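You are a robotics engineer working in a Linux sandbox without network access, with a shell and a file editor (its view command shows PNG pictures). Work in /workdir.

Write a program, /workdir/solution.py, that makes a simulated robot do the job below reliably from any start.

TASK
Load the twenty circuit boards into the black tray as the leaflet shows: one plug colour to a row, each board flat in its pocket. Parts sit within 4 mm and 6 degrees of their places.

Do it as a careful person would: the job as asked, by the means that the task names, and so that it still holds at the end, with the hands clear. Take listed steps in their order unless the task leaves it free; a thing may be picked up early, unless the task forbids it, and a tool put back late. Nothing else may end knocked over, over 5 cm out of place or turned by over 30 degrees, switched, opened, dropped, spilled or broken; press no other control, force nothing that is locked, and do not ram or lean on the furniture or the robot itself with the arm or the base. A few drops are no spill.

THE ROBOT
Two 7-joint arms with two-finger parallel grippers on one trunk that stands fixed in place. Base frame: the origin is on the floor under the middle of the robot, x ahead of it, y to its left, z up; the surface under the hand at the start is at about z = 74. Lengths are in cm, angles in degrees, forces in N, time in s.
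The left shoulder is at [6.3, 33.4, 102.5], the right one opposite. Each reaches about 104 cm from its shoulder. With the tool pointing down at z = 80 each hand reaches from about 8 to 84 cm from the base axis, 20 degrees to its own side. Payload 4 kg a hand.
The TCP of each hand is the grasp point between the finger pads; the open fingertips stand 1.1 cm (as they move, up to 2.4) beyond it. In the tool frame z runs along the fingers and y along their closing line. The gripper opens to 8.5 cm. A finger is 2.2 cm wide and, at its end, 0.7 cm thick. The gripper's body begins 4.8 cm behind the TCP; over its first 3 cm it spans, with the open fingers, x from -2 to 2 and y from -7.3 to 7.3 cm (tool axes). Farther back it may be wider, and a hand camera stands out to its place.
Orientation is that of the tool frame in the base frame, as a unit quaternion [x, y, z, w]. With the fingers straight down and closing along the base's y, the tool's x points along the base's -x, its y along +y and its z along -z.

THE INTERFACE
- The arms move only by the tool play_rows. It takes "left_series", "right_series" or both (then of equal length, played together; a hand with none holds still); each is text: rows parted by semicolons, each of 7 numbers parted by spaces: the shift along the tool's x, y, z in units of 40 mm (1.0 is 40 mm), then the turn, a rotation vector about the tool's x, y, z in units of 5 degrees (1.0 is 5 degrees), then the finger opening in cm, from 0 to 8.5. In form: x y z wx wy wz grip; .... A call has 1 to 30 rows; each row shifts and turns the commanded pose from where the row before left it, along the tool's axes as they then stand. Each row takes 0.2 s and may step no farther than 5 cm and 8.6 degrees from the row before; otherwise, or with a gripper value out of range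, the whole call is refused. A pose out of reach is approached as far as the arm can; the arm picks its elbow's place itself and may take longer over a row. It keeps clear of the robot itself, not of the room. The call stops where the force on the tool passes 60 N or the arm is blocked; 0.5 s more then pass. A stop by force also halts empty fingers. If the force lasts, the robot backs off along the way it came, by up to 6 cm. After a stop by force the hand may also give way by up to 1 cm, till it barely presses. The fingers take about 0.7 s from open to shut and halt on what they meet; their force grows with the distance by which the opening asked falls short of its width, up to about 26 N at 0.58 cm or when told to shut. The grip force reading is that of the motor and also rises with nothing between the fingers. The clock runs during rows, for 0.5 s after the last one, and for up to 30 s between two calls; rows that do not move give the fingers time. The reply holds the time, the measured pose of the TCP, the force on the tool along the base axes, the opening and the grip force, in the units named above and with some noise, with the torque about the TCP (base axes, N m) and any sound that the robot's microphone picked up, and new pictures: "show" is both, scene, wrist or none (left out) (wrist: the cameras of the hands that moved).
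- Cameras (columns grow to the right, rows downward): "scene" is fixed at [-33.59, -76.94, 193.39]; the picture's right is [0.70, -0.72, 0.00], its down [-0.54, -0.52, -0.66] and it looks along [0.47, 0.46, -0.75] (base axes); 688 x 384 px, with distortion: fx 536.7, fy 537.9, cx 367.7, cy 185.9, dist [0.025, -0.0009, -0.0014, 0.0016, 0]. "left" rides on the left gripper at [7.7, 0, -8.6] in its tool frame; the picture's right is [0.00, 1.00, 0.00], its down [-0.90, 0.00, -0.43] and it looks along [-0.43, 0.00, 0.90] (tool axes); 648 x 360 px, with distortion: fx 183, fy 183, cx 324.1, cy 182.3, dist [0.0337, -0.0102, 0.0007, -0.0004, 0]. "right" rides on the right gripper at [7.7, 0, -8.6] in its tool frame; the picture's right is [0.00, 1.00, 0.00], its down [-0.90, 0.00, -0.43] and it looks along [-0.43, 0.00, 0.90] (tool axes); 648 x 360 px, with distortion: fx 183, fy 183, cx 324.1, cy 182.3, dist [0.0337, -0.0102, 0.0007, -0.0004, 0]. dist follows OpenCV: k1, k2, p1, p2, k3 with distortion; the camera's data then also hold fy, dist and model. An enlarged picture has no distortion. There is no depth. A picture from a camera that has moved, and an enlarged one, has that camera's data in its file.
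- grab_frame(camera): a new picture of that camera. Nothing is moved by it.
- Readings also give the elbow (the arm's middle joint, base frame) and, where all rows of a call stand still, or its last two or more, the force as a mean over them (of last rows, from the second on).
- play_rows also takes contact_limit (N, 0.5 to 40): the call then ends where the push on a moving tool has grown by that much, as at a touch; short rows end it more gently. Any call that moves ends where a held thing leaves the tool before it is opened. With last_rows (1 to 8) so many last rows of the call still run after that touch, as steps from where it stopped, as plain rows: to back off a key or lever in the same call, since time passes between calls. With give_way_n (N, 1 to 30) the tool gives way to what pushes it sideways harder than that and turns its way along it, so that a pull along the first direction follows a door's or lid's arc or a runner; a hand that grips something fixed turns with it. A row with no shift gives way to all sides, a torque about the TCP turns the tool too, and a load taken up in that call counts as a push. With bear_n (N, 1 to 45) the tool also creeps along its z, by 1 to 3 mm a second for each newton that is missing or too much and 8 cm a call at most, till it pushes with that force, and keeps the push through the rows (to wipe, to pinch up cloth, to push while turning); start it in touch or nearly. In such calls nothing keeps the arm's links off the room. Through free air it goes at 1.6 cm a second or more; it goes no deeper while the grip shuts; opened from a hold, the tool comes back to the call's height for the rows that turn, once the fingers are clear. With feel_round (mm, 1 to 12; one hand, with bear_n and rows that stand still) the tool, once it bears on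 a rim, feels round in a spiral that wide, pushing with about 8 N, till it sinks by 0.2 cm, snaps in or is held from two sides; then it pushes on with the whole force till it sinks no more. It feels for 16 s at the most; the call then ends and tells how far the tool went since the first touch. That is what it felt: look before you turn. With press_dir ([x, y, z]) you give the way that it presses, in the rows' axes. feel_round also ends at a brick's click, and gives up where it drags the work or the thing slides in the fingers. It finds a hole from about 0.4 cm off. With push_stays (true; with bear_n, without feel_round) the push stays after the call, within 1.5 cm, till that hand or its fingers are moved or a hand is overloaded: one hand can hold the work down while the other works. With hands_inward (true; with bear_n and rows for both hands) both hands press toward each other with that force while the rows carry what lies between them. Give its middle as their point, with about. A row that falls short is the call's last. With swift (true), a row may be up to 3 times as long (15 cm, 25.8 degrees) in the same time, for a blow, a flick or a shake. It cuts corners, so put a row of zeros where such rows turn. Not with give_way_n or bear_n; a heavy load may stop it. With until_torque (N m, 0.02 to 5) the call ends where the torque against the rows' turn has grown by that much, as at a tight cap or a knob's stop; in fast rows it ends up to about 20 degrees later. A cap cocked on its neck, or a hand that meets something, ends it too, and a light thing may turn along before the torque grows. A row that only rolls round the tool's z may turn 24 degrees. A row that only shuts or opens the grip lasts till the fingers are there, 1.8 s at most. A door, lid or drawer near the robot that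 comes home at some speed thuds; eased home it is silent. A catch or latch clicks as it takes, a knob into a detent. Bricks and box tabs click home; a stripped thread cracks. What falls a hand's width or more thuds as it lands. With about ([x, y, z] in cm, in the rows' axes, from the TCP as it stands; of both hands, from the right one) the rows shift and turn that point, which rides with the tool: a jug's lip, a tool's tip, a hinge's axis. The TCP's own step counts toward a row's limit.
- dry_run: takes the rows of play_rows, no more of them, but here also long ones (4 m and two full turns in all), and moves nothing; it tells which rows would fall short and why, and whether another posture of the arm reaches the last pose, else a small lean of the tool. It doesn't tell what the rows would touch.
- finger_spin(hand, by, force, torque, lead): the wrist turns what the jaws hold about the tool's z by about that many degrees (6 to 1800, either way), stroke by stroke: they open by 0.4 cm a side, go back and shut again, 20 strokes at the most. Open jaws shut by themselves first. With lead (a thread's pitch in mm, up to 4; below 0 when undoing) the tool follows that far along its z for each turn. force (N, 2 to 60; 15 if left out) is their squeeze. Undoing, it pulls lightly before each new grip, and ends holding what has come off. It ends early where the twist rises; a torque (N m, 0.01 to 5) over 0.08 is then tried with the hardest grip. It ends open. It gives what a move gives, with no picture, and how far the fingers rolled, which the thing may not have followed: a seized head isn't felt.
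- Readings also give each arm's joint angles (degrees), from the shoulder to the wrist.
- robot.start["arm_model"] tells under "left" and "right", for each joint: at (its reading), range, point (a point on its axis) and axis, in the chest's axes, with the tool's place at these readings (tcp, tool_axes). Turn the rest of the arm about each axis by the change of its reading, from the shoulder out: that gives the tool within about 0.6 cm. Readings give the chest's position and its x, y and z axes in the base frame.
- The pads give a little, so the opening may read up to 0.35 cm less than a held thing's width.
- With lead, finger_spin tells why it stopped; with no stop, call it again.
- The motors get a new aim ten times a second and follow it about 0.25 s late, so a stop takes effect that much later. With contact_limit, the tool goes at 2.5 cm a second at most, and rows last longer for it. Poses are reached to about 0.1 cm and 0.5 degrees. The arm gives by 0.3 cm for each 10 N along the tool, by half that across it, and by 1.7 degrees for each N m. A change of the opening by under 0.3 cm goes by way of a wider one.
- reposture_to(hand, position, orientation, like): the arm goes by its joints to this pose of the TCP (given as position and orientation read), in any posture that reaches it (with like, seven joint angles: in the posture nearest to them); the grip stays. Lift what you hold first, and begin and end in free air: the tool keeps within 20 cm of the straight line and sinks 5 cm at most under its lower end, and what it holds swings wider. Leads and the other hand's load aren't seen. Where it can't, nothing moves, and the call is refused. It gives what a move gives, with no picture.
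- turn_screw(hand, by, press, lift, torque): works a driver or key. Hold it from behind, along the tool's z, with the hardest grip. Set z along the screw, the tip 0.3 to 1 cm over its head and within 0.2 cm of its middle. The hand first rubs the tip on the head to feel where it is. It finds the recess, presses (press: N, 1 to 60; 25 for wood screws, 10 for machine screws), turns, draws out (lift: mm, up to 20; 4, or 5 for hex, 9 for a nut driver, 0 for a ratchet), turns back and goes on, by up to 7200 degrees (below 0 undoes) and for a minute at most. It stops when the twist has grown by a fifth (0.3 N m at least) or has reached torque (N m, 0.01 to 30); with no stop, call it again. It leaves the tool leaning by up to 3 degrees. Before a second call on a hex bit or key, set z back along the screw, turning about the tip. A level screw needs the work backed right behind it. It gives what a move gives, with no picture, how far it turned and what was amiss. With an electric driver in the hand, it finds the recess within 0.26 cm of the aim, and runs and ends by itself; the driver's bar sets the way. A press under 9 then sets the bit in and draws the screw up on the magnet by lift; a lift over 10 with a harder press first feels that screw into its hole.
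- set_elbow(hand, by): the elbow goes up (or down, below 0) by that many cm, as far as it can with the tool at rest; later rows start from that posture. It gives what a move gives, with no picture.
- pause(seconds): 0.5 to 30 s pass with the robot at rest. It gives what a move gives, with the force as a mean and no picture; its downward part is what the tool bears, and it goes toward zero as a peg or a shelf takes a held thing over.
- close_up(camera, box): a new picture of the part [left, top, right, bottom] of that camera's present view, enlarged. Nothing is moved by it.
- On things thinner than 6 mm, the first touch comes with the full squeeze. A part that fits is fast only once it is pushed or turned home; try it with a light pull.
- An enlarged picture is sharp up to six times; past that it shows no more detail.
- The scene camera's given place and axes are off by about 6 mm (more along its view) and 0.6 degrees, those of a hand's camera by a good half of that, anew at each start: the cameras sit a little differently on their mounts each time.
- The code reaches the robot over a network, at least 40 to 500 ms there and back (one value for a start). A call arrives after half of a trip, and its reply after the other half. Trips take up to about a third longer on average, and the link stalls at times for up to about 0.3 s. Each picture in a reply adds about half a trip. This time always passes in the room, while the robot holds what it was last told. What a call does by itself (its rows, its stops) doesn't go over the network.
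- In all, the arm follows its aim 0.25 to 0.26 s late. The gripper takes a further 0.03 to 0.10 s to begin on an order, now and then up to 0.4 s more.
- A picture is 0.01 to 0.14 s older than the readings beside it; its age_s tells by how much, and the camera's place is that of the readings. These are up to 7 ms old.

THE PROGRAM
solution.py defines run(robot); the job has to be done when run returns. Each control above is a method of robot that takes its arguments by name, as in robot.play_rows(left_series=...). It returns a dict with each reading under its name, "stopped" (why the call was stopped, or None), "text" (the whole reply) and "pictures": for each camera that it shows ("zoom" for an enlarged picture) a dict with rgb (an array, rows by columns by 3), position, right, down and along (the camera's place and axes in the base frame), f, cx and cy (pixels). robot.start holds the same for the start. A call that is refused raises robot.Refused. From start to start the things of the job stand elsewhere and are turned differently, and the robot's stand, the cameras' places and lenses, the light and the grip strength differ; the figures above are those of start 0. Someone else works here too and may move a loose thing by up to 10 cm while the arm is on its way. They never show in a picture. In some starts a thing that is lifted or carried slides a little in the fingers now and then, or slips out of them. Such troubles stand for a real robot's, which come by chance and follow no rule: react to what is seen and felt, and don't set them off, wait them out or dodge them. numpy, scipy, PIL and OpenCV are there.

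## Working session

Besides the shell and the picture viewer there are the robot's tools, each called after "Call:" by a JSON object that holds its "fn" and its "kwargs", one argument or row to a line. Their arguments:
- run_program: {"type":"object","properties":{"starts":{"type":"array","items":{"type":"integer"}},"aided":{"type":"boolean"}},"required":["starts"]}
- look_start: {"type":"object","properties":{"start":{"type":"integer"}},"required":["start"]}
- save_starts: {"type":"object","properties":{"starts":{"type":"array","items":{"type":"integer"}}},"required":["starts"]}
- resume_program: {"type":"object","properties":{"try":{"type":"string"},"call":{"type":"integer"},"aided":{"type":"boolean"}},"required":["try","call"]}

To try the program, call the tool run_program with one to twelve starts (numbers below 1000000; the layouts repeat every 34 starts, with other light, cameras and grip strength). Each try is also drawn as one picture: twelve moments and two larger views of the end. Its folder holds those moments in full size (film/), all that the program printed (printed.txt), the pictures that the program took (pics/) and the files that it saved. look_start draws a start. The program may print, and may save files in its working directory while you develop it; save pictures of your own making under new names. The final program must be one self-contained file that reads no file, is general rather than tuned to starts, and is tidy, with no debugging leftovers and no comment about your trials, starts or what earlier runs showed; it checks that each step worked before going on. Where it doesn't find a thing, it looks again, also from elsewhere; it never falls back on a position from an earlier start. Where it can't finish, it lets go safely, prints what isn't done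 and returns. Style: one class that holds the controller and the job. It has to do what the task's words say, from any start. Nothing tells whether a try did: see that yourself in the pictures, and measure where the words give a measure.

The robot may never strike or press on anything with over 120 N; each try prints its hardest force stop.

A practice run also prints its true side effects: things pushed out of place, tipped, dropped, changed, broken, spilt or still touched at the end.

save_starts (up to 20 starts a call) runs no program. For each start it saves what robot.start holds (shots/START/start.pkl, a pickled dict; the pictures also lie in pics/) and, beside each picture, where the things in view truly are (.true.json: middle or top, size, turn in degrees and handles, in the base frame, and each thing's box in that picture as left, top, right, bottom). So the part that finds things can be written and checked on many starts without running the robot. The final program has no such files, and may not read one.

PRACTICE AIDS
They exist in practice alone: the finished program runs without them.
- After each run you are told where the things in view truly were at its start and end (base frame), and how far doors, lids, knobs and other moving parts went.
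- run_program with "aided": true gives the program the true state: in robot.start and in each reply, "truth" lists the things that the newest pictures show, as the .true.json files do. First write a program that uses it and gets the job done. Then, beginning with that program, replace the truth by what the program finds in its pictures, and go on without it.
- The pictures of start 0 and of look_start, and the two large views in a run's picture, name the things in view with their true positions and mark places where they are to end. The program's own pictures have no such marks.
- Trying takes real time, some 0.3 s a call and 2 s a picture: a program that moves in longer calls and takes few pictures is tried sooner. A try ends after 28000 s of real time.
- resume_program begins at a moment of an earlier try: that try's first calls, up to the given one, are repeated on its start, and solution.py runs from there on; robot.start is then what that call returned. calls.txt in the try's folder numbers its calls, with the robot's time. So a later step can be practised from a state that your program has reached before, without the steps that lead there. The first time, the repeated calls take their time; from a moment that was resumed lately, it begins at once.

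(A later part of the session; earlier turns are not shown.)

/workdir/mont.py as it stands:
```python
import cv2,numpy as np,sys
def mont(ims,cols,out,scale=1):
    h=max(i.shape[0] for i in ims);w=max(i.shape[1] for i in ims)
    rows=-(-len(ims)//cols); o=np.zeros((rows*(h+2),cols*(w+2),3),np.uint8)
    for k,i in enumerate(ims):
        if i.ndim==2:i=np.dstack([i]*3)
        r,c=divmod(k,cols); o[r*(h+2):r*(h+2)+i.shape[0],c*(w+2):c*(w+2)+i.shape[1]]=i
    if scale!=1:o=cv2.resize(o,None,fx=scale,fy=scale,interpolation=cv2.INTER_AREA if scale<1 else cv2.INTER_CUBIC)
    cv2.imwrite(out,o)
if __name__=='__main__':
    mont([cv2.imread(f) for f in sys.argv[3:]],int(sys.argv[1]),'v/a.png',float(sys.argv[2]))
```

```bash
cd /workdir && sed -n 730,1160p core.py
```

```text
    poses = []
    for support, pose in sorted(fits, key=lambda fit: -fit[0]):
        if support >= 8 and not any(look_alike(view, better, pose) for better in poses):
            poses.append(pose)
    return poses


def fit_board(view, pattern, guess):
    """The pose of the board that a close view shows nearest to the guess, or None."""
    if slant(view, guess) > 90:
        fits = find_backs(view)
    else:
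        fits = [match_patches(view, pattern, guess)]
        if fits[0][0] < 0.6 * len(pattern.patches):
            fits += find_faces(view, pattern, guess @ shift(-1.2, 0.0, 0.0), 6.6)
    return min(distinct(view, fits), key=lambda pose: np.linalg.norm(between(guess, pose) / STEP_SIZES), default=None)


def find_boards(view, pattern, point):
    """The poses of all boards that a close view shows around a point, however they lie."""
    square = shift(*point)
    square[:3, :3] = (view.camera @ DOWN)[:3, :3]
    planes = [square] + [square @ turn(2, side) @ turn(1, 52.0) for side in range(0, 360, 72)]
    faces = [fit for plane in planes for fit in find_faces(view, pattern, plane, 9.0)]
    return distinct(view, faces + find_backs(view))


# ---------------------------------------------------------------- the controller and the job

class TrayLoader:
    def __init__(self, robot):
        self.robot = robot
        self.readings = dict(robot.start)
        self.arms = {hand: arm_geometry(robot.start["arm_model"][hand], robot.start["chest position"])
                     for hand in HANDS}
        self.opening = dict.fromkeys(HANDS, FULL_OPENING)
        self.mounts = dict.fromkeys(HANDS, np.eye(4))
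        self.parked = set()
        self.grips = grip_table()
        self.table = TABLE_GUESS
        self.bench = None      # the pose in which the tray stood at first
        self.tray = None
        self.seats = None      # the pose of a board in each pocket
        self.easels = []
        self.pattern = None
        self.boards = []       # those that lie somewhere: pose, score, shades, colour, pocket
        self.held = None       # the one in a hand: board, hand, width, grip (the tool in its frame), in_view, droop
        self.failures = []     # poses of the tool at which picking or placing has failed

    # -------- moving

    def tool(self, hand):
        pose = shift(*self.readings[hand + "_position"])
        pose[:3, :3] = Rotation.from_quat(self.readings[hand + "_orientation"]).as_matrix()
        return pose

    def rows(self, hand, poses):
        steps = [between(a, b) for a, b in zip([self.tool(hand), *poses], poses)]
        return [" ".join(f"{value:.5f}" for value in (*step[:3] / 4, *step[3:] / 5, self.opening[hand]))
                for step in steps]

    def follow(self, hand, poses, **options):
        """Plays one row to each pose. False if the move was stopped."""
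        rows = self.rows(hand, poses)
        for part in np.array_split(rows, -(-len(rows) // 30)):
            reply = self.robot.play_rows(**{hand + "_series": ";".join(part)}, **options)
            self.readings.update(reply)
            if reply["stopped"]:
                return False
        return True

    def straight(self, hand, goal, stride=3.0, **options):
        return self.follow(hand, paced([self.tool(hand), goal], stride), **options)

    def feel_to(self, hand, goal):
        """Goes slowly to the goal and stops at a touch."""
        return self.straight(hand, goal, 0.5, contact_limit=6)

    def settle(self, hand, goal, points, tolerance):
        """Corrects the tool until points that ride with it stand over their places."""
        for _ in range(4):
            error = moved(self.tool(hand), points) - moved(goal, points)
            if abs(error[:, :2]).max() < tolerance and abs(error[:, 2]).max() < 0.2:
                break
            if not self.straight(hand, goal):
                return False
        return True

    def set_fingers(self, hand, opening):
        self.opening[hand] = opening
        self.follow(hand, [self.tool(hand)] * 2)

    def height_map(self, without=None):
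        """The height of whatever stands on each spot of the table."""
        ground = grid(MAP_LOW, MAP_HIGH, MAP_STEP, self.table)
        heights = ground[..., 2].astype(np.float32)
        for foot in self.easels:
            local = moved(np.linalg.inv(foot), ground)
            heights += np.clip((local[..., 0] + 0.6) * EASEL_SLOPE, 0, EASEL_HEIGHT) * (abs(local[..., 1]) < EASEL_HALF)
        blocks = [(shift(*arm.shoulder), ((-5.0, -5.0, 0.0), (5.0, 5.0, 0.0)), 1.0) for arm in self.arms.values()]
        if self.tray is not None:
            (x_in, y_in), (x_out, y_out) = RIM_INNER, RIM_OUTER
            blocks += [(self.tray, ((-x_out, -y_out, 0.0), (x_out, y_out, 0.0)), 0.0), (self.bench, BENCH_RAIL, 0.0)]
            for frame in (self.tray, self.tray @ turn(2, 180.0)):
                blocks.append((frame, ((x_in, -y_out, 0.0), (x_out, y_out, RIM_HEIGHT)), 0.1))
                blocks.append((frame, ((-x_out, y_in, 0.0), (x_out, y_out, RIM_HEIGHT)), 0.1))
        for board in self.boards:
            if board is not without:
                blocks += [(board.pose, box, 0.2) for box in (BODY, TAB, PLUG, *CAPACITORS)]
        for frame, box, margin in blocks:
            points = moved(frame, corners(box, margin))
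            cells = np.int32(np.round((points[:, :2] - MAP_LOW) / MAP_STEP)).clip(0, np.array(heights.shape) - 1)
            (top, left), (bottom, right) = cells.min(0), cells.max(0) + 1
            area = heights[top:bottom, left:right]
            shape = cv2.convexHull(np.int32(cells - [top, left])[:, ::-1].copy())
            np.maximum(area, cv2.fillConvexPoly(np.zeros_like(area), shape, points[:, 2].max()), out=area)
        return heights

    def ways(self, hand, goal):
        """Ways from above the tool to above the goal that clear everything, the best first."""
        arm, start = self.arms[hand], self.tool(hand)
        joints = self.readings[hand + "_joint angles"] * arm.senses
        twists = []
        for pose, angles in ((start, joints), (goal, posture(arm, goal).joints * arm.senses)):
            wound = -angles[6] - angles[4] * max(np.cos(np.radians(angles[5])), 0.0)
            twists.append(wound + wrap(twist_of(arm, pose) - wound) + bearing(wrist_of(arm, pose)))
        yaw = twists[1] - twists[0]
        ways = [sweep(arm, start, goal, yaw, 49)]
        for upright in (False, True):
            first, last = drawn_in(arm, start, upright), drawn_in(arm, goal, upright)
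            ways.append(np.concatenate([sweep(arm, start, first, 0.0, 9)[:-1], sweep(arm, first, last, yaw, 33),
                                        sweep(arm, last, goal, 0.0, 9)[1:]]))
        points = hand_points(0.0, FULL_OPENING)
        carrying = self.held and self.held.hand == hand
        if carrying:
            # A board goes in a straight line if it can. It stays low, and away from the bench's edges.
            ways.insert(0, ways[0].copy())
            ways[0][:, :3, 3] = np.linspace(start[:3, 3], goal[:3, 3], len(ways[0]))
            for way in ways:
                places = moved(np.linalg.inv(self.bench), way[:, :3, 3])[:, :2]
                bounds = np.vstack([np.add(BENCH, [[12.0], [-12.0]]), places[[0, -1]]])
                way[:, :2, 3] += (places.clip(bounds.min(0), bounds.max(0)) - places) @ self.bench[:2, :2].T
            points = np.vstack([points, moved(np.linalg.inv(self.held.grip), board_points())])
        heights = cv2.dilate(self.height_map(), np.ones((15, 15), np.uint8))
        for way in ways:
            lowest = (way[:, 2, :3] @ points.T).min(1) + way[:, 2, 3]
            needed = np.maximum(lowest - clearance(heights, way, points), self.table + PLUG[1][2]) + HEADROOM
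            level = arch(way, needed) + self.held.droop if carrying else needed.max()
            way[:, 2, 3] += np.maximum(level - lowest, 0.0)
        return sorted(ways, key=lambda way: np.isinf(posture(arm, way[4:-4]).cost).any())

    def travel(self, hand, goal, may_reposture=True):
        """Up, across and down to the goal. True if it got there."""
        self.parked.discard(hand)
        for way in self.ways(hand, goal):
            check = self.robot.dry_run(**{hand + "_series": ";".join(self.rows(hand, [*way[::2], goal]))})
            if "fall short" not in check["text"]:
                poses = paced([self.tool(hand), way[0]], 3.0) + paced(way) + paced([way[-1], goal], 3.0)
                if not self.follow(hand, poses):
                    return False
                self.raise_elbow(hand)
                bent_back = self.readings[hand + "_joint angles"][5] * self.arms[hand].senses[5] < 0
                if near(self.tool(hand), goal, 1.0, 3.0) and not (bent_back and may_reposture and not self.held):
                    return True
                break
        return may_reposture and self.reposture(hand, goal) and self.travel(hand, goal, False)

    def raise_elbow(self, hand):
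        wanted = posture(self.arms[hand], self.tool(hand))
        sag = float(wanted.elbow_height) - self.readings[hand + "_elbow"][2]
        if sag > 8.0 and np.isfinite(wanted.cost):
            try:
                self.readings.update(self.robot.set_elbow(hand=hand, by=round(min(sag, 20.0), 1)))
            except self.robot.Refused:
                pass

    def reposture(self, hand, goal):
        """Unwinds the arm, high above the table, into the posture that suits the goal."""
        arm, start = self.arms[hand], self.tool(hand)
        first, last = (raised(drawn_in(arm, pose, True), self.table + 26.0 - pose[2, 3]) for pose in (start, goal))
        clear = raised(start, max(self.table + 14.0 - start[2, 3], 0.0))
        if not self.follow(hand, paced([start, clear], 3.0) + paced(sweep(arm, clear, first, 0.0, 9))):
            return False
        try:
            reply = self.robot.reposture_to(hand=hand, position=last[:3, 3].tolist(),
                                            orientation=Rotation.from_matrix(last[:3, :3]).as_quat().tolist(),
                                            like=posture(arm, last).joints.tolist())
        except self.robot.Refused:
            return False
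        self.readings.update(reply)
        return not reply["stopped"]

    def park(self, hand):
        if hand not in self.parked:
            x, y, _ = self.arms[hand].shoulder
            rest = shift(x, y, self.table + 26.0) @ turn(2, SIDE[hand] * 40.0) @ shift(42.0, 0.0, 0.0)
            if self.travel(hand, rest @ turn(2, 180.0) @ DOWN):
                self.parked.add(hand)

    def go(self, hand, goal):
        """Travels to the goal with the other hand out of the way."""
        self.park(OTHER[hand])
        return self.travel(hand, goal)

    # -------- looking

    def picture(self, hand, box=CLEAR_VIEW):
        shot = self.robot.close_up(camera=hand, box=list(box))["pictures"]["zoom"]
        camera = shift(*shot["position"])
        camera[:3, :3] = Rotation.from_matrix(np.c_[shot["right"], shot["down"], shot["along"]]).as_matrix()
        rgb = np.asarray(shot["rgb"], np.float32)
        return SimpleNamespace(hand=hand, rgb=rgb, grey=rgb.mean(2), camera=camera @ self.mounts[hand],
                               focal=shot["f"], centre=np.array([shot["cx"], shot["cy"]]))

    def picture_of(self, hand, points):
        """An enlarged picture that takes in the points."""
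        first = self.robot.start["pictures"][hand]
        axes = Rotation.from_quat(self.robot.start[hand + "_orientation"]).as_matrix()
        mount = shift(*CAMERA_MOUNT)
        mount[:3, :3] = axes.T @ np.c_[first["right"], first["down"], first["along"]]
        lens = SimpleNamespace(camera=self.tool(hand) @ mount @ self.mounts[hand], focal=first["f"],
                               centre=np.array([first["cx"], first["cy"]]))
        pixels = project(lens, points)
        size = np.array(first["rgb"].shape[1::-1])
        low = np.clip(pixels.min(0), 0, size - 40)
        return self.picture(hand, [int(value) for value in (*low, *np.clip(pixels.max(0), low + 40, size))])

    def picture_of_board(self, hand, pose, margin=1.5):
        return self.picture_of(hand, moved(pose, np.vstack([corners(BODY, margin), corners(PLUG, margin / 2)])))

    def face(self, hand, point, distance, twist=None, lean=0.0, roll=0.0):
        """Brings a camera to look down on a point, as nearly as it can with the given twist, lean
        (toward the shoulder) and roll (to the side)."""
        arm = self.arms[hand]
        leans, twists = np.meshgrid(np.arange(-20.0, 56.0, 5.0), np.arange(-150.0, 151.0, 15.0))
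        poses = (shift(*point) @ turn(2, bearing(point - arm.shoulder)) @ turn(0, roll) @ turn(1, -leans)
                 @ shift(0.0, 0.0, distance) @ turn(2, 180.0 + twists) @ turn(1, CLEAR_VIEW_LEAN)
                 @ DOWN @ shift(*-np.array(CAMERA_MOUNT)))
        cost = posture(arm, poses).cost + abs(leans - lean) / 10
        cost += abs(twists - twist_of(arm, self.tool(hand))) / 200 if twist is None else abs(twists - twist) / 30
        cost[clearance(self.height_map(), poses, hand_points(0.0, FULL_OPENING)) < 5.0] = np.inf
        self.opening[hand] = FULL_OPENING
        return np.isfinite(cost.min()) and self.go(hand, poses[np.unravel_index(cost.argmin(), cost.shape)])

    def nearest_hand(self, point):
        return min(HANDS, key=lambda hand: np.linalg.norm(point - self.arms[hand].shoulder))

    def find_tray(self):
        """Finds the tray and measures it from several sides. While it is empty, that calibrates both cameras."""
        deck, overviews = self.table + DECK_HEIGHT, []
        for x, y in ((58.0, 10.0), (50.0, 28.0), (70.0, 18.0)):
            for hand in HANDS:
                if self.face(hand, np.array([x, SIDE[hand] * y, deck]), 40.0, twist=SIDE[hand] * 105):
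                    overviews.append(self.picture(hand))
            score, guess = spot_tray(overviews, deck) if overviews else (0.0, None)
            if score < 0.2:
                continue
            self.move_tray(guess)
            views = []
            for hand in reversed(HANDS):
                side = SIDE[hand]
                for along, across, twist, lean in ((-12, 10, 90, -15), (-10, -6, 0, 0), (14, 8, 0, 30),
                                                   (6, -4, -75, 10), (0, 6, -150, 25), (-12, 2, -150, 0)):
                    if self.face(hand, moved(guess, (along, side * across, 0.0)), 23.0, side * twist, lean):
                        views.append(self.picture(hand))
            if all(sum(view.hand == hand for view in views) >= 4 for hand in HANDS):
                tray, errors, confirmed = fit_tray(views, guess, calibrate=not self.boards)
                if confirmed.sum(1).min() >= 7:
                    self.mounts = {hand: self.mounts[hand] @ errors[hand] for hand in HANDS}
                    self.move_tray(tray)
                    return
        raise RuntimeError("the tray was not found")

    def move_tray(self, tray):
        """Takes a new pose for the tray, and for the boards in it."""
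        for board in self.boards:
            if self.over_tray(board.pose[:3, 3]):
                board.pose = tray @ np.linalg.inv(self.tray) @ board.pose
        self.tray, self.table = tray, tray[2, 3] - DECK_HEIGHT
        self.seats = raised(tray @ shift(*pocket_middles().T), -POCKET_DEPTH)
        if not self.boards:
            self.bench = tray

    def track_tray(self, view):
        """Follows the tray if it has slid a little. False if the view does not show it near its place."""
        tray, _, confirmed = fit_tray([view], self.tray, calibrate=False)
        if confirmed.sum(0).min() < 18:
            return False
        self.move_tray(tray)
        return True

    def over_tray(self, points, margin=0.0):
        return (abs(moved(np.linalg.inv(self.tray), points)[..., :2]) < np.add(RIM_OUTER, margin)).all(-1)

    def table_spots(self, hand):
        """Points that cover the table on one side of the tray."""
        spots = ((37, 10), (26, 32), (3, 32), (-20, 32), (-9, 44), (14, 44), (24, 55), (2, 57), (-20, 57))
        return [np.r_[self.bench[:2, 3] + [x, SIDE[hand] * y], self.table] for x, y in spots]

    def count(self, colour):
        return sum(board.colour == colour for board in self.boards)

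    def add_board(self, pose):
        """Until its plug has been seen, a board is taken to have the colour that is most lacking."""
        colour = min(COLOURS, key=self.count)
        self.boards.append(SimpleNamespace(pose=pose, score=0.0, shades=[], colour=colour, pocket=None))
        return self.boards[-1]

    def forget(self, board):
        self.boards = [other for other in self.boards if other is not board]

    def note_boards(self, view, point):
        """Notes the boards that a view from afar shows on the table."""
        for score, pose in spot_boards(view, point, self.table):
            shades = plug_shades(view, pose)
            if shades is not None and not self.over_tray(pose[:3, 3], 1.0):
                known = [board for board in self.boards
                         if np.linalg.norm((moved(board.pose, BODY) - moved(pose, BODY)).mean(0)) < 5.3]
                board = known[0] if known else self.add_board(pose)
                if score > board.score:
                    board.shades = board.shades if same_board(board.pose, pose) else []
                    board.pose, board.score = pose, score
                if same_board(board.pose, pose):
                    board.shades.append(shades)
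                    board.colour = plug_colour(board.shades)

    def survey(self):
        """Looks over the table on both sides of the tray for boards, and for the leaflet's easel."""
        middle, easels = self.bench[:2, 3], []
        self.easels = [shift(*(middle + [22.0, side * 44.0]), self.table) for side in SIDE.values()]
        for hand, side in SIDE.items():
            views = []
            for point in self.table_spots(hand):
                if self.face(hand, point, 35.0, side * 90.0):
                    views.append(self.picture(hand))
                    self.note_boards(views[-1], point)
            area = np.sort([middle + [10.0, side * 27.0], middle + [40.0, side * 61.0]], axis=0)
            easels.append(spot_easel(views, *area, self.table) if views else None)
        self.easels = [foot for foot in easels if foot is not None]

    def learn_boards(self):
        """Photographs the print of one board; all close measurements match against it."""
        def awkwardness(board):
            place = board.pose[:3, 3]
            reach = np.linalg.norm((place - self.arms[self.nearest_hand(place)].shoulder)[:2])
            return abs(reach - 48) / 100 - board.score

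        for board in sorted(self.boards, key=awkwardness):
            place = moved(board.pose, (1.0, 0.0, 0.0))
            hand = self.nearest_hand(place)
            if self.face(hand, place, 19.0):
                self.pattern = learn_pattern(self.picture_of_board(hand, board.pose, 1.0), board.pose)
                if self.pattern:
                    return
        raise RuntimeError("no board was recognised")

    def record(self, board, view, pose):
        """Takes a close measurement into what is known of a board."""
        for level in self.table + np.array([0.0, DECK_HEIGHT - POCKET_DEPTH, DECK_HEIGHT]):
            if abs(pose[2, 3] - level) < 0.35 and arccos(pose[2, 2]) < 3.5:
                flat = shift(*pose[:2, 3], level) @ turn(2, yaw_of(pose))
                _, pose = match_patches(view, self.pattern, flat, (4.0, 4.0, 0.02, 0.2, 0.2, 60.0))
        if not same_board(board.pose, pose):
            board.shades = []
        shades = plug_shades(view, pose)
        if shades is not None:
            board.shades.append(shades)
            board.colour = plug_colour(board.shades)
        board.pose = pose
        board.pocket = next((pocket for pocket in self.row_of(board.colour)
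                             if (abs(between(self.seats[pocket], pose)) < SEATED).all()), None)

    def could_be(self, board, pose):
        """Whether a measured pose is neither under the table, nor in the air, nor that of another known board."""
        return (moved(pose, BOARD_CORNERS)[:, 2].min() > self.table - 0.7
                and clearance(self.height_map(without=board), pose, board_points()) < 3.0
                and not any(same_board(other.pose, pose) for other in self.boards if other is not board))

    def measure(self, hand, board):
        """Measures a resting board from where the hand stands. False if it is not seen there."""
        view = self.picture_of_board(hand, board.pose)
        pose = fit_board(view, self.pattern, board.pose)
        if pose is None or not self.could_be(board, pose):
            return False
        self.record(board, view, pose)
        return True

    def strays(self, view, middle, radius):
        """Places around the middle where a view shows a board's green or shape, but none is known to lie."""
        smooth = blurred(view.rgb, 1.5)
        green = np.uint8((greenness(smooth) > 0.08) & (smooth[..., 0] + 12 > 0.88 * (smooth[..., 2] + 12)))
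        for board, box in itertools.product(self.boards, (BODY, TAB, PLUG)):
            cv2.fillConvexPoly(green, cv2.convexHull(np.int32(project(view, moved(board.pose, corners(box, 0.7))))), 0)
        green = cv2.morphologyEx(green, cv2.MORPH_CLOSE, np.ones((7, 7)))
        _, _, boxes, centres = cv2.connectedComponentsWithStats(green)
        heights, depths, places = self.height_map(), np.arange(5.0, 80.0, 0.5), []
        for area, centre in sorted(zip(boxes[1:, cv2.CC_STAT_AREA], centres[1:]), key=lambda blob: -blob[0]):
            ray = moved(view.camera, depths[:, None] * np.r_[(centre - view.centre) / view.focal, 1.0])
            hit = np.argmax(height_over(heights, ray) < 1.5)
            if area * (depths[hit] / view.focal) ** 2 > 2.5:
                places.append(ray[hit])
        shapes = [moved(pose, BODY).mean(0) for _, pose in spot_boards(view, middle, self.table)]
        places += [place for place in shapes if height_over(heights, place) > 0.0]
        return [place for place in places if np.linalg.norm((place - middle)[:2]) < radius]

    def examine(self, hand, place):
        """Notes the boards that an enlarged picture of a place shows. True if any was not known."""
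        across = self.tool(hand)[:3, :2].T
        view = self.picture_of(hand, place + 7.0 * np.vstack([across, -across]))
        poses = [pose for pose in find_boards(view, self.pattern, place)
                 if self.could_be(None, pose) and not any(look_alike(view, pose, known.pose) for known in self.boards)]
        for pose in poses:
            self.record(self.add_board(pose), view, pose)
        return bool(poses)

    def inspect(self, point):
        """Looks closely at a place, from side after side, until it shows a board that was not known."""
        hand, empty = self.nearest_hand(point), 0
        for lean, roll in ((0, 0), (45, 0), (10, 45), (10, -45), (35, 35), (35, -35)):
            if empty < 3 and self.face(hand, point, 21.0, lean=lean, roll=roll):
                places = self.strays(self.picture(hand), point, 8.0)
                if places and self.examine(hand, places[0]):
                    return True
                empty += not places
        return False

    def on_easel(self, point):
        area = ((-1.0, -EASEL_HALF), (EASEL_HEIGHT, EASEL_HALF))
        return any(inside(moved(np.linalg.inv(foot), point), area) for foot in self.easels)

    def search(self, places):
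```

```bash
cd /workdir && sed -n 1160,1600p core.py; cat dev.py
```

```text
    def search(self, places):
        """Looks for a board that lies near one of the places and is not known. True once there is one.

        After the first round it also looks where green proves nothing: on known boards and on the leaflet."""
        tried = []
        for (*offset, lean), place in itertools.product(((0, 0, 0), (-8, 8, 25), (5, -9, 0)), places):
            point = np.r_[place[:2] + offset, self.table + 2.0]
            hand = self.nearest_hand(point)
            if not self.face(hand, point, 30.0, lean=lean):
                continue
            view = self.picture(hand)
            if self.over_tray(point):
                self.track_tray(view)
            covered = [board.pose[:3, 3] for board in self.boards if np.linalg.norm(board.pose[:3, 3] - point) < 14.0]
            for stray in self.strays(view, place, 18.0):
                if self.on_easel(stray):
                    covered.append(stray)
                elif all(np.linalg.norm(stray - other) > 4.0 for other in tried):
                    if self.inspect(stray):
                        return True
                    tried.append(stray)
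            if any(offset) and any(self.examine(hand, spot) for spot in covered):
                return True
        return False

    def find_again(self, hand, board):
        """Measures a board where it should be. If it is not seen there, searches for it and gives False."""
        if self.measure(hand, board):
            return True
        self.forget(board)
        self.search([board.pose[:3, 3]])
        return False

    def is_seated(self, hand, board):
        return self.measure(hand, board) and board.pocket is not None

    def visit(self, board):
        """Measures a board from right above it."""
        hand = self.nearest_hand(board.pose[:3, 3])
        if self.face(hand, board.pose[:3, 3], 21.0):
            self.find_again(hand, board)

    def recount(self, colour=None):
        """Looks anew at the loose boards of a colour and at all doubtful ones, and everywhere for missing ones."""
        for board in sorted(self.boards, key=lambda board: len(board.shades)):
            wanted = board.pocket is None and (board.colour == colour or board.pose[2, 3] > self.table + 0.4)
            if wanted or self.count(board.colour) > COLUMNS:
                self.visit(board)
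        places = [*self.table_spots("left"), *self.seats[[1, 3, 8, 13, 18, 16, 11], :3, 3], *self.table_spots("right")]
        while len(self.boards) < len(self.seats) and self.search(places):
            pass

    # -------- planning

    @staticmethod
    def row_of(colour):
        return [pocket for pocket in range(len(COLOURS) * COLUMNS) if COLOURS[pocket // COLUMNS] == colour]

    def free_pockets(self, colour):
        return [pocket for pocket in self.row_of(colour) if all(board.pocket != pocket for board in self.boards)]

    def failure_costs(self, tools):
        """An extra cost for poses of the tool that are like one that has failed; infinite after three failures."""
        alike = np.array([0.22, 0.22, 0.22, 1.5])
        count = sum((abs(tools - failure) < alike).all((-1, -2)) for failure in self.failures)
        return np.where(count < 3, 3.0 * count, np.inf)

    def grip_costs(self, hand, heights, poses, grips, gap=APPROACH_GAP):
        """For boards at the poses, the cost of each of the grips; infinite where it does not work."""
        arm, widths = self.arms[hand], self.grips.width[grips]
        tools = poses[..., None, :, :] @ self.grips.pose[grips]
        lift = np.maximum(self.tray[2, 3] + RIM_HEIGHT + HEADROOM - poses[..., None, 2, 3], 4.0)
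        cost = np.maximum(posture(arm, tools).cost, posture(arm, raised(tools, lift), least_bend=7.0).cost)
        from_other = np.linalg.norm(wrist_of(self.arms[OTHER[hand]], tools), axis=-1)
        cost += (np.maximum(30.0 - from_other, 0.0) / 4) ** 2
        for width in np.unique(widths):
            chosen = np.isfinite(cost) & (widths == width)
            if chosen.any():
                gaps = clearance(heights, tools[chosen], hand_points(width, width + gap))
                cost[chosen] += np.where(gaps < 0.08, np.inf, 0.0)
        return cost + self.failure_costs(tools) + self.grips.cost[grips] / 2

    def free_at(self, heights, poses, margin):
        """For each pose of a flat board, whether nothing stands up within a margin round it."""
        half = np.add(BOARD_HALF, margin)
        return clearance(heights, poses, grid(-half, half, 0.4, 0.0).reshape(-1, 3)) > -0.05

    def entries(self, heights, colour):
        """The poses in which a board can be let go over the open pockets of its row."""
        seats = self.seats[self.free_pockets(colour)]
        return raised(seats[self.free_at(heights, raised(seats, POCKET_DEPTH), 0.0)], ENTRY_HEIGHT)

    def resting_places(self, heights, on_deck):
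        """Free poses in which a board can be laid down: on the table, or also across the deck's ribs."""
        spots = [self.bench @ shift(x, side * y, -DECK_HEIGHT)
                 for x in range(-18, 12, 7) for y in (31, 39, 47) for side in SIDE.values()]
        if on_deck:
            spots += [self.tray @ shift(row * ROW_PITCH, (column + 0.5) * COLUMN_PITCH + 0.3, 0.0)
                      for row in (-1.88, -1.05) for column in (-2, -1, 0, 1)]
        poses = np.concatenate([spot @ turn(2, np.arange(0.0, 360.0, 30.0)) @ shift(-0.7, 0.0, 0.0) for spot in spots])
        return poses[self.free_at(heights, poses, 0.6)]

    def best_leg(self, board, heights, picks, targets, extra, gap=APPROACH_GAP):
        """The cheapest of the picks and targets, where each target has an extra cost for each hand."""
        legs = [SimpleNamespace(cost=np.inf)]
        for hand, added in zip(HANDS, np.broadcast_to(extra, (len(HANDS), len(targets)))):
            costs, gaps = picks[hand]
            grips = np.flatnonzero(np.isfinite(costs))
            if len(grips) and len(targets):
                kinds, kind_of = np.unique(self.grips.kind[grips], return_inverse=True)
                total = self.grip_costs(hand, heights, targets, kinds, gap)[:, kind_of] + costs[grips] + added[:, None]
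                index, choice = np.unravel_index(total.argmin(), total.shape)
                legs.append(SimpleNamespace(cost=total.min(), board=board, hand=hand, grip=grips[choice],
                                            gap=gaps[grips[choice]], target=targets[index], to_pocket=False))
        return cheapest(legs)

    def plan(self, board):
        """The next leg for a board: a hand, a grip, and a pocket or else a place to lay it down."""
        heights, plain, picks = self.height_map(without=board), self.grips.plain, {}
        for hand in HANDS:
            roomy = self.grip_costs(hand, heights, board.pose, slice(None))
            tight = self.grip_costs(hand, heights, board.pose, slice(None), TIGHT_GAP)
            picks[hand] = np.minimum(roomy, tight + 4.0), np.where(np.isfinite(roomy), APPROACH_GAP, TIGHT_GAP)
        entries = self.entries(heights, board.colour)
        if not len(entries):
            return SimpleNamespace(cost=np.inf)
        order = 0.7 * np.arange(len(entries))
        leg = self.best_leg(board, heights, picks, entries, [order, order[::-1]], TIGHT_GAP)
        leg.to_pocket = True
        if leg.cost > 4.5:
            places = self.resting_places(heights, on_deck=True)
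            onward = [self.grip_costs(hand, heights, places, plain)
                      + self.grip_costs(hand, heights, entries, plain, TIGHT_GAP).min(0) for hand in HANDS]
            leg = cheapest([leg, self.best_leg(board, heights, picks, places, np.min(onward, (0, 2)) + 3.0)])
        if leg.cost > 9.0 and board.pose[2, 2] < 0.95:
            leg = cheapest([leg, self.plan_turn(board, heights, picks)])
        return leg

    def plan_turn(self, board, heights, picks):
        """A leg that sets a board on an edge from which it tips face up, or else takes it, lying as
        it does, to where there is room for that."""
        places = self.resting_places(heights, on_deck=False)
        distances = np.linalg.norm(places[:, :3, 3] - board.pose[:3, 3], axis=1) / 20
        for angle in (25.0, 42.0, 58.0):
            targets = (places[:, None] @ tipped_poses(angle)).reshape(-1, 4, 4)
            leg = self.best_leg(board, heights, picks, targets, np.repeat(distances, 4))
            if np.isfinite(leg.cost):
                return leg
        lying = turn(2, -bearing(board.pose[:3, 0])) @ shift(*-board.pose[:3, 3]) @ board.pose
        targets = places @ raised(lying, -moved(lying, board_points())[:, 2].min())
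        turning = np.flatnonzero((self.grips.pose[:, 2, 2] < 0.6) & ((lying @ self.grips.pose)[:, 2, 2] < -0.3))
        onward = np.min([self.grip_costs(hand, heights, targets, turning) + 8 * self.grips.pose[turning, 2, 2]
                         for hand in HANDS], (0, 2))
        return self.best_leg(board, heights, picks, targets, onward + distances)

    def plan_push(self, board):
        """A stroke of shut fingers against the plug of a board that no grip suits, toward open room."""
        heights, plug, points = self.height_map(without=board), moved(board.pose, PLUG).mean(0), hand_points(0.0, 0.0)
        ways = turn(2, np.arange(0.0, 360.0, 15.0))
        around = (moved(board.pose, board_points()) + 2.5 * ways[::3, None, :3, 0]).reshape(-1, 3)
        crowding = (height_over(heights, around + 4.0 * ways[:, None, :3, 0]) < -0.2).mean(1)
        ends = moved(np.linalg.inv(self.bench), plug + 5.0 * ways[:, :3, 0])
        useful = (crowding < 0.9 * (height_over(heights, around) < -0.2).mean()) & inside(ends, BENCH, -7.0)
        if not (useful.any() and len(self.entries(heights, board.colour))):
            return SimpleNamespace(cost=np.inf)
        choices = itertools.product(np.flatnonzero(useful), (-1, 0, 1), range(0, 360, 30), range(-40, 41, 20))
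        way, aside, yaw, lean = np.array(list(choices)).T
        along, up = np.linspace(-3.8, 2.2, 5)[:, None], FINGER_HALF * abs(np.sin(np.radians(lean))) - 0.4
        tools = (shift(*plug) @ ways[way] @ shift(along, aside, up) @ turn(2, yaw) @ turn(1, lean) @ DOWN
                 @ shift(0.0, 0.0, -fingertip(0.0)))
        gaps = np.minimum(clearance(self.height_map(), tools[0], points), clearance(heights, tools, points).min(0))
        cost = np.where(gaps < 0.1, np.inf, 50 * crowding[way] + abs(aside) + abs(lean) / 100)
        strokes = []
        for hand in HANDS:
            total = cost + self.failure_costs(tools[0]) + posture(self.arms[hand], tools[[0, -1]]).cost.max(0) / 3
            start, end = tools[[0, -1], total.argmin()]
            strokes.append(SimpleNamespace(cost=total.min(), board=board, hand=hand, grip=None, start=start, end=end))
        return cheapest(strokes)

    # -------- handling

    def holding(self):
        held = self.held
        return -0.6 < self.readings[held.hand + "_opening"] - held.width < 0.7

    def held_pose(self):
        return self.tool(self.held.hand) @ np.linalg.inv(self.held.grip)

    def measure_held(self):
        """Finds how the board sits in the fingers, if the grip shows it to the camera.

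        False if it is gone, or has swung out of sight; then it is taken to hang down."""
        held = self.held
        if not (self.holding() and held.in_view):
            return self.holding()
        tool, view = self.tool(held.hand), self.picture_of_board(held.hand, self.held_pose())
        pivot = shift(0.0, 0.0, fingertip(held.width) - 0.5)
        for swing in (0.0, 25.0, -25.0, 50.0, -50.0):
            guess = tool @ pivot @ turn(1, swing) @ np.linalg.inv(held.grip @ pivot)
            pose = fit_board(view, self.pattern, guess)
            if pose is not None and np.linalg.norm(moved(pose, PLUG).mean(0) - (tool @ pivot)[:3, 3]) < 2.2:
                held.grip, held.droop = np.linalg.inv(pose) @ tool, 0.0
                return True
        held.droop = HANGING
        return False

    def room_at(self, poses):
        """How far the hand would stay above everything with the held board at each of the poses."""
        held = self.held
        return clearance(self.height_map(), poses @ held.grip, hand_points(held.width, held.width + TIGHT_GAP))

    def standoff(self, pose, direction):
        """How far the tool has to back off from a pose along a direction before it can open wide."""
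        distances = np.arange(4.0, 14.0, 0.5)
        poses = shift(*np.outer(direction, distances)) @ pose
        clear = clearance(self.height_map(), poses, hand_points(0.0, FULL_OPENING)) > 0.7
        return distances[np.argmax(clear) if clear.any() else -1]

    def reach_for(self, leg):
        """Brings the open fingers round the board. False if the leg has to be planned anew."""
        hand, board, grip = leg.hand, leg.board, self.grips.pose[leg.grip]
        expected, colour, goal = board.pose, board.colour, board.pose @ grip
        back = board.pose[:3, 2] if board.pose[2, 2] > 0.95 else -goal[:3, 2]
        distance = self.standoff(goal, back)
        if not self.go(hand, shift(*distance * back) @ goal):
            self.failures.append(goal)
            return False
        if self.grips.kind[leg.grip] in self.grips.plain and not self.find_again(hand, board):
            self.failures.append(goal)
            return False
        if board.colour != colour or board.pocket is not None or not near(expected, board.pose, 0.8, 8.0):
            return False
        goal = board.pose @ grip
        self.set_fingers(hand, self.grips.width[leg.grip] + leg.gap)
        if (self.settle(hand, shift(*(distance - 2.2) * back) @ goal, [(0.0, 0.0, 2.0)], 0.15)
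                and (self.feel_to(hand, goal) or near(self.tool(hand), goal, 0.3, 2.0))):
            return True
        self.failures.append(goal)
        self.back_off(hand, back)
        self.visit(board)
        self.search([goal[:3, 3]])
        return False

    def pick(self, leg):
        """Grips a board and lifts it. False if the leg has to be planned anew."""
        hand, board, width = leg.hand, leg.board, self.grips.width[leg.grip]
        if not self.reach_for(leg):
            return False
        self.set_fingers(hand, max(width - SQUEEZE, 0.0))
        self.forget(board)
        start = self.tool(hand)
        self.held = SimpleNamespace(board=board, hand=hand, width=width, grip=np.linalg.inv(board.pose) @ start,
                                    in_view=self.grips.kind[leg.grip] in self.grips.plain, droop=0.0)
        place = between(self.tray, board.pose)[:2]
        outward = np.sign(place) * (abs(place) > RIM_INNER)
        if self.holding() and outward.any() and self.over_tray(moved(board.pose, board_points()), 0.5).any():
            # The rim overhangs the tray's wall: come out from under it first.
            self.straight(hand, shift(*self.tray[:3, :3] @ np.r_[1.8 * outward, 0.5]) @ start, 1.0)
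        if self.holding() and self.straight(hand, raised(self.tool(hand), 3.0), 1.5) and self.measure_held():
< truncated lines 260-273 >
...traight(hand, shift(*(start - stroke.end)[:3, 3] / 10) @ self.tool(hand))
            self.back_off(hand, UP)
        self.failures.append(start)
        self.visit(stroke.board)

    def insert(self, entry):
        """Lines the held board up over a pose in the tray frame and lowers it. False if it did not go in."""
        held, hand, deck = self.held, self.held.hand, self.tray[2, 3]
        if not (self.go(hand, raised(self.tray @ entry, 4.0) @ held.grip) and self.measure_held()):
            return False
        tray_seen = self.track_tray(self.picture(hand, WIDE_VIEW))
        goal, room = self.tray @ entry @ held.grip, self.room_at(self.tray @ entry)
        level = raised(goal, -entry[2, 3])
        if not (room > -ENTRY_HEIGHT
                and (self.straight(hand, raised(level, 1.3)) if tray_seen else self.feel_to(hand, raised(level, 0.6)))
                and self.settle(hand, raised(level, 0.4), moved(np.linalg.inv(held.grip), BOARD_CORNERS), 0.09)):
            return False
        self.feel_to(hand, raised(goal, max(0.15 - room, 0.05 - ENTRY_HEIGHT)))
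        return self.measure_held() and moved(self.held_pose(), BOARD_CORNERS)[:, 2].max() < deck - 0.2

    def lay_down(self, pose):
        """Sets the held board down gently at a pose. False if it did not get there."""
        held, hand = self.held, self.held.hand
        if not (self.go(hand, raised(pose, 3.0 + held.droop) @ held.grip) and self.measure_held()
                and self.room_at(pose) > -1.0 and self.straight(hand, raised(pose, 1.5) @ held.grip)):
            return False
        self.feel_to(hand, pose @ held.grip)
        return self.holding()

    def lower_held(self):
        """Lowers the held board right where it is, until it touches."""
        hand = self.held.hand
        self.feel_to(hand, raised(self.tool(hand), self.table - moved(self.held_pose(), board_points())[:, 2].min()))

    def lay_aside(self):
        """Sets the held board down at a free place nearby that suits the grip, or else where it came from."""
        held = self.held
        places = self.resting_places(self.height_map(), on_deck=False)
        cost = (posture(self.arms[held.hand], places @ held.grip).cost + np.where(self.room_at(places) < 0.0, np.inf, 0)
                + np.linalg.norm(places[:, :3, 3] - self.bench[:3, 3], axis=1) / 10
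                + 2.0 * ~self.free_at(self.height_map(), places, 4.0))
        if not self.lay_down(places[cost.argmin()] if np.isfinite(cost).any() else held.board.pose) and self.holding():
            self.lower_held()

    def deliver(self, leg):
        """Carries the held board to the leg's target, or else aside, and lets go. Searches for it if it is lost."""
        hand, origin, entry = leg.hand, leg.board.pose, np.linalg.inv(self.tray) @ leg.target
        for x, y in ((0.0, 0.0), (0.0, 0.0), (-0.12, 0.12), (0.12, -0.12), (-0.12, -0.12), (0.12, 0.12)):
            done = self.insert(entry @ shift(x, y, 0.0)) if leg.to_pocket else self.lay_down(leg.target)
            askew = not done and (self.held.droop or self.room_at(leg.target) < -ENTRY_HEIGHT)
            if done or askew or not self.holding():
                break
        if self.holding() and not done:
            self.failures.append(leg.target @ self.grips.pose[self.grips.kind[leg.grip]])
            self.lay_aside()
        if self.holding():
            self.release(TIGHT_GAP if leg.to_pocket else APPROACH_GAP)
            if leg.to_pocket and not (done or askew):
                self.find_tray()
            return
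        last = self.held_pose()[:3, 3]
        self.held = None
        self.back_off(hand, UP)
        self.search(np.linspace(last, origin[:3, 3], int(np.linalg.norm(last - origin[:3, 3]) / 16) + 2))

    def back_off(self, hand, direction):
        self.straight(hand, shift(*self.standoff(self.tool(hand), direction) * direction) @ self.tool(hand))
        self.set_fingers(hand, FULL_OPENING)

    def release(self, gap):
        """Lets go, backs off and looks where the board has come to rest."""
        hand, board = self.held.hand, self.held.board
        if self.holding():
            board.pose = self.held_pose()
        self.set_fingers(hand, min(max(self.held.width, self.readings[hand + "_opening"]) + gap, FULL_OPENING))
        self.held = None
        self.boards.append(board)
        self.back_off(hand, UP)
        if not self.is_seated(hand, board):
            self.visit(board)

    # -------- the job

    def next_leg(self, colour):
        """A leg, or else a push, for a loose board of a colour, or None. Boards that lie on something go first."""
        def rank(board):
            place = board.pose[:3, 3]
            failures = sum(np.linalg.norm(failure[:3, 3] - place) < 7.0 for failure in self.failures)
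            return failures // 3, place[2] < self.table + 0.4, self.nearest_hand(place) in self.parked, place[0]

        loose = sorted((board for board in self.boards if board.colour == colour and board.pocket is None), key=rank)
        legs = itertools.chain(map(self.plan, loose), map(self.plan_push, loose))
        return next((leg for leg in legs if np.isfinite(leg.cost)), None)

    def load_row(self, colour):
        for _ in range(8 * COLUMNS):
            leg = self.next_leg(colour)
            if leg is None and self.free_pockets(colour):
                self.recount(colour)
                leg = self.next_leg(colour)
            if leg is None:
                return
            if leg.grip is None:
                self.push(leg)
            elif self.pick(leg):
                self.deliver(leg)

    def check_tray(self):
        """Looks at every loaded board once more."""
        for colour in COLOURS:
            middle = self.seats[self.row_of(colour), :3, 3].mean(0)
            hand = self.nearest_hand(middle)
            row = [board for board in self.boards if board.pocket in self.row_of(colour)]
            if row and self.face(hand, middle, 24.0, -bearing(middle - self.arms[hand].shoulder)):
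                if not self.track_tray(self.picture(hand)):
                    self.find_tray()
                row = [board for board in row if not self.is_seated(hand, board)]
            for board in row:
                self.visit(board)

    def missing(self):
        counts = {colour: len(self.free_pockets(colour)) for colour in COLOURS}
        return ", ".join(f"{count} {colour}" for colour, count in counts.items() if count)

    def work(self):
        """One round of the job: finds what is not known yet, loads row after row, and checks the tray."""
        if self.pattern is None:
            self.find_tray()
            self.survey()
            self.learn_boards()
        self.failures = []
        self.recount()
        for colour in COLOURS:
            self.load_row(colour)
        self.check_tray()

    def finish(self):
        """Sets down whatever is still held, right where it is, and takes both hands clear."""
        if self.held:
            hand = self.held.hand
            self.lower_held()
            self.set_fingers(hand, self.held.width + TIGHT_GAP)
            self.held = None
            self.back_off(hand, UP)
        for hand in HANDS:
            self.park(hand)

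    def run(self):
        for _ in range(ROUNDS):
            for stage in (self.work, self.finish):
                try:
                    stage()
                except (RuntimeError, self.robot.Refused) as trouble:
                    print(f"Interrupted: {trouble}")
            if not self.missing():
                print("All twenty boards sit in their pockets.")
                return
        print(f"Not done. Boards missing from their rows: {self.missing()}.")


def run(robot):
    TrayLoader(robot).run()


# ======================================================================= development wrapper
import pickle, time, traceback, functools
np.set_printoptions(precision=2, suppress=True, linewidth=200)
LIMIT = __LIMIT__

def show(v):
    if isinstance(v, np.ndarray) and v.shape == (4, 4):
        if v[2, 2] < -0.2:
            return "T(%.2f %.2f %.2f y%.1f t%.1f)" % (*v[:3, 3], yaw_of(v @ DOWN), arccos(-v[2, 2]))
        return "P(%.2f %.2f %.2f y%.1f t%.1f)" % (*v[:3, 3], yaw_of(v), arccos(v[2, 2]))
    if isinstance(v, np.ndarray):
        return " ".join(str(v).split()) if v.size < 9 else "arr%s" % (v.shape,)
    if isinstance(v, SimpleNamespace):
        if hasattr(v, "rgb"):
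            return "view%d" % v.n
        if hasattr(v, "colour"):
            return "<%s %s pk=%s>" % (v.colour, show(v.pose), v.pocket)
        if hasattr(v, "end"):
            return "push<c%.1f %s %s %s -> %s>" % (v.cost, show(v.board), v.hand, show(v.start), show(v.end))
        if hasattr(v, "target"):
            return "leg<c%.1f %s %s g%d(side%d lean%d var%d) -> %s pk=%s>" % (v.cost, show(v.board), v.hand, v.grip, v.grip % 92 // 23, (v.grip % 23 - 11) * 5, v.grip // 92, show(v.target), v.to_pocket)
        return "ns cinf"
    if isinstance(v, (list, tuple)):
        return "[" + ",".join(map(show, v)) + "]" if len(v) < 5 else "list%d" % len(v)
        return "dict"
    if isinstance(v, (float, np.floating)):
        return "%.2f" % v
    return str(v)

LOG = open("log.txt", "w")
DEPTH = [0]
def log(*a):
    LOG.write("  " * DEPTH[0] + " ".join(map(str, a)) + "\n"); LOG.flush()

class Spy:
    def __init__(s, robot):
        s.r = robot; s.start = robot.start; s.Refused = robot.Refused; s.n = 0; s.t = 0.0; s.fmax = 0
    def __getattr__(s, name):
        def call(**kw):
            s.n += 1
            try:
                rep = getattr(s.r, name)(**kw)
            except s.Refused as e:
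                log("#%d %s REFUSED %s" % (s.n, name, e)); raise
            if name == "dry_run":
                if "fall short" in rep["text"]: log("#%d dry_run" % s.n, rep["text"][:260].replace("\n", " "))
            elif name not in ("close_up", "grab_frame"):
                h = kw.get("hand") or ("left" if "left_series" in kw else "right")
                s.t = rep["time_s"]
                rows = kw.get(h + "_series", "")
                log("#%d t%.1f %s %s rows%d" % (s.n, s.t, name, h, rows.count(";") + 1), np.array(rep[h + "_position"]), "F", np.array(rep[h + "_force"]), "o", rep[h + "_opening"], "g", rep[h + "_grasp_force"],
                    "q", np.round(rep[h + "_joint angles"]).astype(int), "STOP " + str(rep["stopped"]) if rep["stopped"] else "",
                    *["EXTRA %s=%s" % (k, v) for k, v in rep.items() if k not in s.start and "joints allow" not in k and "mean force" not in k and k != "truth"])
                for line in rep["text"].split("\n"):
                    if line.split(":")[0] not in rep and line.strip(): log("   TEXT", line[:300])
            return rep
        return call

def traced(f):
    @functools.wraps(f)
    def g(self, *a, **k):
        log(f.__name__, *map(show, a), *["%s=%s" % (x, show(y)) for x, y in k.items()])
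        DEPTH[0] += 1
        try:
            r = f(self, *a, **k)
        finally:
            DEPTH[0] -= 1
        extra = show(a[1]) if f.__name__ == "measure" else ""
        if f.__name__ == "measure" and r and a[1].colour and self.over_tray(a[1].pose[:3, 3]):
            d = min((between(s, a[1].pose) for s in self.seats), key=lambda d: np.hypot(*d[:2])); extra += " seat " + str(d)
        if f.__name__ == "measure_held" and r:
            extra = show(self.tool(self.held.hand) @ np.linalg.inv(self.held.grip)) + " dgrip " + str(between(np.linalg.inv(self.g0), np.linalg.inv(self.held.grip)))
        log("=" + f.__name__, show(r), extra)
        return r
    return g

class Done(Exception): pass

_distinct = distinct
def distinct(view, fits):
    r = _distinct(view, fits); log("fits view%d" % view.n, [int(f[0]) for f in fits], *map(show, r)); return r
_fit_tray = fit_tray
def fit_tray(views, guess, calibrate):
    r = _fit_tray(views, guess, calibrate); c = r[2]
    seen = np.average(pocket_middles(), 0, c.sum(1) + 1e-9)
    log("TRAYFIT view%d n%d" % (views[0].n, len(views)), between(guess, r[0])[[0, 1, 5]], "local", (moved(r[0], seen) - moved(guess, seen))[:2], "sum %.2f min %.2f" % (c.sum(0).min(), c.sum(1).min())); return r
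_spot_tray = spot_tray
def spot_tray(views, deck):
    r = _spot_tray(views, deck); log("TRAYSPOT", *map(show, views), *map(show, r)); return r
_shades = plug_shades
def plug_shades(view, pose):
    r = _shades(view, pose)
    if r is not None: SHADES.append((view.n, pose, r))
    return r
SHADES = []

class Dev(TrayLoader):
    views = []; picks = 0
    def picture(self, hand, box=CLEAR_VIEW):
        v = super().picture(hand, box); v.n = len(self.views)
        self.views.append(dict(hand=hand, jpg=cv2.imencode(".jpg", np.uint8(v.rgb[..., ::-1]), [1, 95])[1], camera=v.camera, focal=v.focal, centre=v.centre, tool=self.tool(hand), call=self.robot.n))
        return v
    def measure_held(self, *a, **k):
        self.g0 = self.held.grip
        return super().measure_held(*a, **k)
    def pick(self, leg):
        self.picks += 1
        if self.picks > LIMIT: raise Done()
        return super().pick(leg)
    def learn_boards(self):
        for b in self.boards: log("board", show(b), "%.2f" % b.score)
        log("tray", show(self.tray), [between(np.eye(4), m) for m in self.mounts.values()], show(self.easels))
        p = self.robot.start["pictures"]["scene"]; cam = shift(*p["position"]); cam[:3, :3] = np.c_[p["right"], p["down"], p["along"]]
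        px = project(SimpleNamespace(camera=cam, focal=p["f"], centre=np.array([p["cx"], p["cy"]])), moved(self.easels[0], [(0, 21, 0), (0, -21, 0), (14, 21, 27), (14, -21, 27)]))
        try: cv2.imwrite("leaflet.png", self.robot.close_up(camera="scene", box=[int(x) for x in (*np.clip(px.min(0), 0, 9999), *np.minimum(px.max(0), p["rgb"].shape[1::-1]))])["pictures"]["zoom"]["rgb"][..., ::-1])
        except Exception as e: log(e)
        return super().learn_boards()

for _n in "travel reposture find_tray survey learn_boards measure search inspect strays plan plan_turn plan_push push measure_held pick insert lay_down deliver release load_row check_tray settle feel_to recount visit".split():
    if hasattr(Dev, _n): setattr(Dev, _n, traced(getattr(Dev, _n)))

def run(robot):
    spy = Spy(robot); job = Dev(spy); t0 = time.time(); c0 = time.process_time()
    try:
        job.run()
    except Done:
        print("limit")
    except Exception:
        print(traceback.format_exc()[-500:]); log(traceback.format_exc())
    for b in job.boards: log("end", show(b), "" if b.pocket is None else between(job.seats[b.pocket], b.pose))
    pickle.dump(dict(views=job.views, tray=job.tray, mounts=job.mounts, pattern=job.pattern, boards=job.boards, easels=job.easels, shades=SHADES), open("dev.pkl", "wb"))
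    print("picks", job.picks, "calls", spy.n, "pics", len(job.views), "sim %.0f real %.0f cpu %.0f" % (spy.t, time.time() - t0, time.process_time() - c0))
```

```bash
cd /workdir && sed -n 1415,1436p core.py; cat odd.py; cat endcheck.py; cat t31.py; ls runs | tail -12; df -h . | tail -1
```

```text
        if self.holding() and outward.any() and self.over_tray(moved(board.pose, board_points()), 0.5).any():
            # The rim overhangs the tray's wall: come out from under it first.
            self.straight(hand, shift(*self.tray[:3, :3] @ np.r_[1.8 * outward, 0.5]) @ start, 1.0)
        if self.holding() and self.straight(hand, raised(self.tool(hand), 3.0), 1.5) and self.measure_held():
            return True
        self.failures.append(start)
        if self.holding():
            self.feel_to(hand, raised(self.tool(hand), start[2, 3] - self.tool(hand)[2, 3]))
        self.release(leg.gap)
        return False

    def push(self, stroke):
        hand, start = stroke.hand, stroke.start
        if self.go(hand, raised(start, self.standoff(start, UP))):
            self.set_fingers(hand, 0.0)
            if self.feel_to(hand, start):
                self.feel_to(hand, stroke.end)
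                self.straight(hand, shift(*(start - stroke.end)[:3, 3] / 10) @ self.tool(hand))
            self.back_off(hand, UP)
        self.failures.append(start)
        self.visit(stroke.board)

import sys,re
for d in sys.argv[1:]:
    L=open(d+'/log.txt').read().split('\n');print('==',d,'boards',sum(l.strip().startswith('board <') for l in L),'maxF',max(max(abs(float(x)) for x in m.split()) for l in L for m in re.findall(r' F \[(.*?)\]',l)))
    for i,l in enumerate(L):
        if re.search(r'False|STOP|REFUSED|EXTRA|TEXT|=reposture|set_elbow|^ *search|^ *inspect|^ *visit|cinf|Traceback|plan_turn',l) and not re.search(r'^ *(travel|=plan leg|deliver|pick leg)',l):
            l=re.sub(r' q \[.*?\]','',l.strip());l=re.sub(r'; the commanded.*','',l);l=re.sub(' +',' ',l)
            print(i+1,l[:170])
# montage of the last wide view of the near (black) row of each run
import sys,glob,cv2,json,numpy as np,os
from mont import mont
ims=[]
for d in sys.argv[2:]:
    fs=sorted(glob.glob(d+'/pics/*_zoom.png'),key=lambda f:int(os.path.basename(f).split('_')[0]))
    ref=cv2.imread(fs[0]).shape; f0=json.load(open(fs[0][:-3]+'json'))
    for f in fs[::-1]:
        im=cv2.imread(f); j=json.load(open(f[:-3]+'json'))
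        if im.shape==ref and abs(j['f']/f0['f']-1)<0.05: break
    im=cv2.resize(im,(640,int(640*im.shape[0]/im.shape[1])),interpolation=cv2.INTER_AREA)
    cv2.putText(im,d.split('/')[-1],(3,16),0,.55,(0,255,255),1); ims.append(im)
mont(ims,int(sys.argv[1]),'v/a.png')
import glob,re,sys,numpy as np
for f in sorted(sum((glob.glob('runs/%s*/log.txt'%p) for p in sys.argv[1:]),[])):
    L=open(f).read().split('\n'); ty=None; t0=0; last=None; pick=None
    for i,l in enumerate(L):
        m=re.match(r' *tray P\((\S+) (\S+)',l)
        if m: ty=float(m.group(2))
        m=re.match(r' *pick leg<\S+ <\w+ [PT]\((\S+) (\S+).*side(\d)',l)
        if m: pick=m; held=False
        m=re.search(r'#\d+ t(\S+) play_rows \w+ rows(\d+) \[(.*?)\] F \[(.*?)\] o (\S+) g (\S+)',l)
        if m and pick:
            g=float(m.group(6))
            if g>10 and not held: held=True; t0=float(m.group(1))
            elif held and g<3:
                held=False
                if 'release' in L[i-1]: continue
                nxt=next((re.search(r'fits view\d+ \[.*?\] ([PT])\((\S+) (\S+) (\S+) \S+ t(\S+)\)',k) for k in L[i:] if re.search(r'fits view\d+ \[.*?\] [PT]',k)),None)
                p=np.array(m.group(3).split(),float)
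                print(f[5:-8],'dt %.1f'%(float(m.group(1))-t0),'side',pick.group(3),'from %.0f'%(abs(float(pick.group(2))-ty)-21),'tool %.0f z %.0f'%(abs(p[1]-ty)-21,p[2]),'found %.0f'%(abs(float(nxt.group(3))-ty)-21),nxt.group(1),nxt.group(5))
025_start206
025_start228
025_start239
025_start248
025_start257
025_start284
025_start287
026_start104
026_start228
026_start3
027_start104
027_start228
/dev/vda        252G  7.1G   75G   9% /
```

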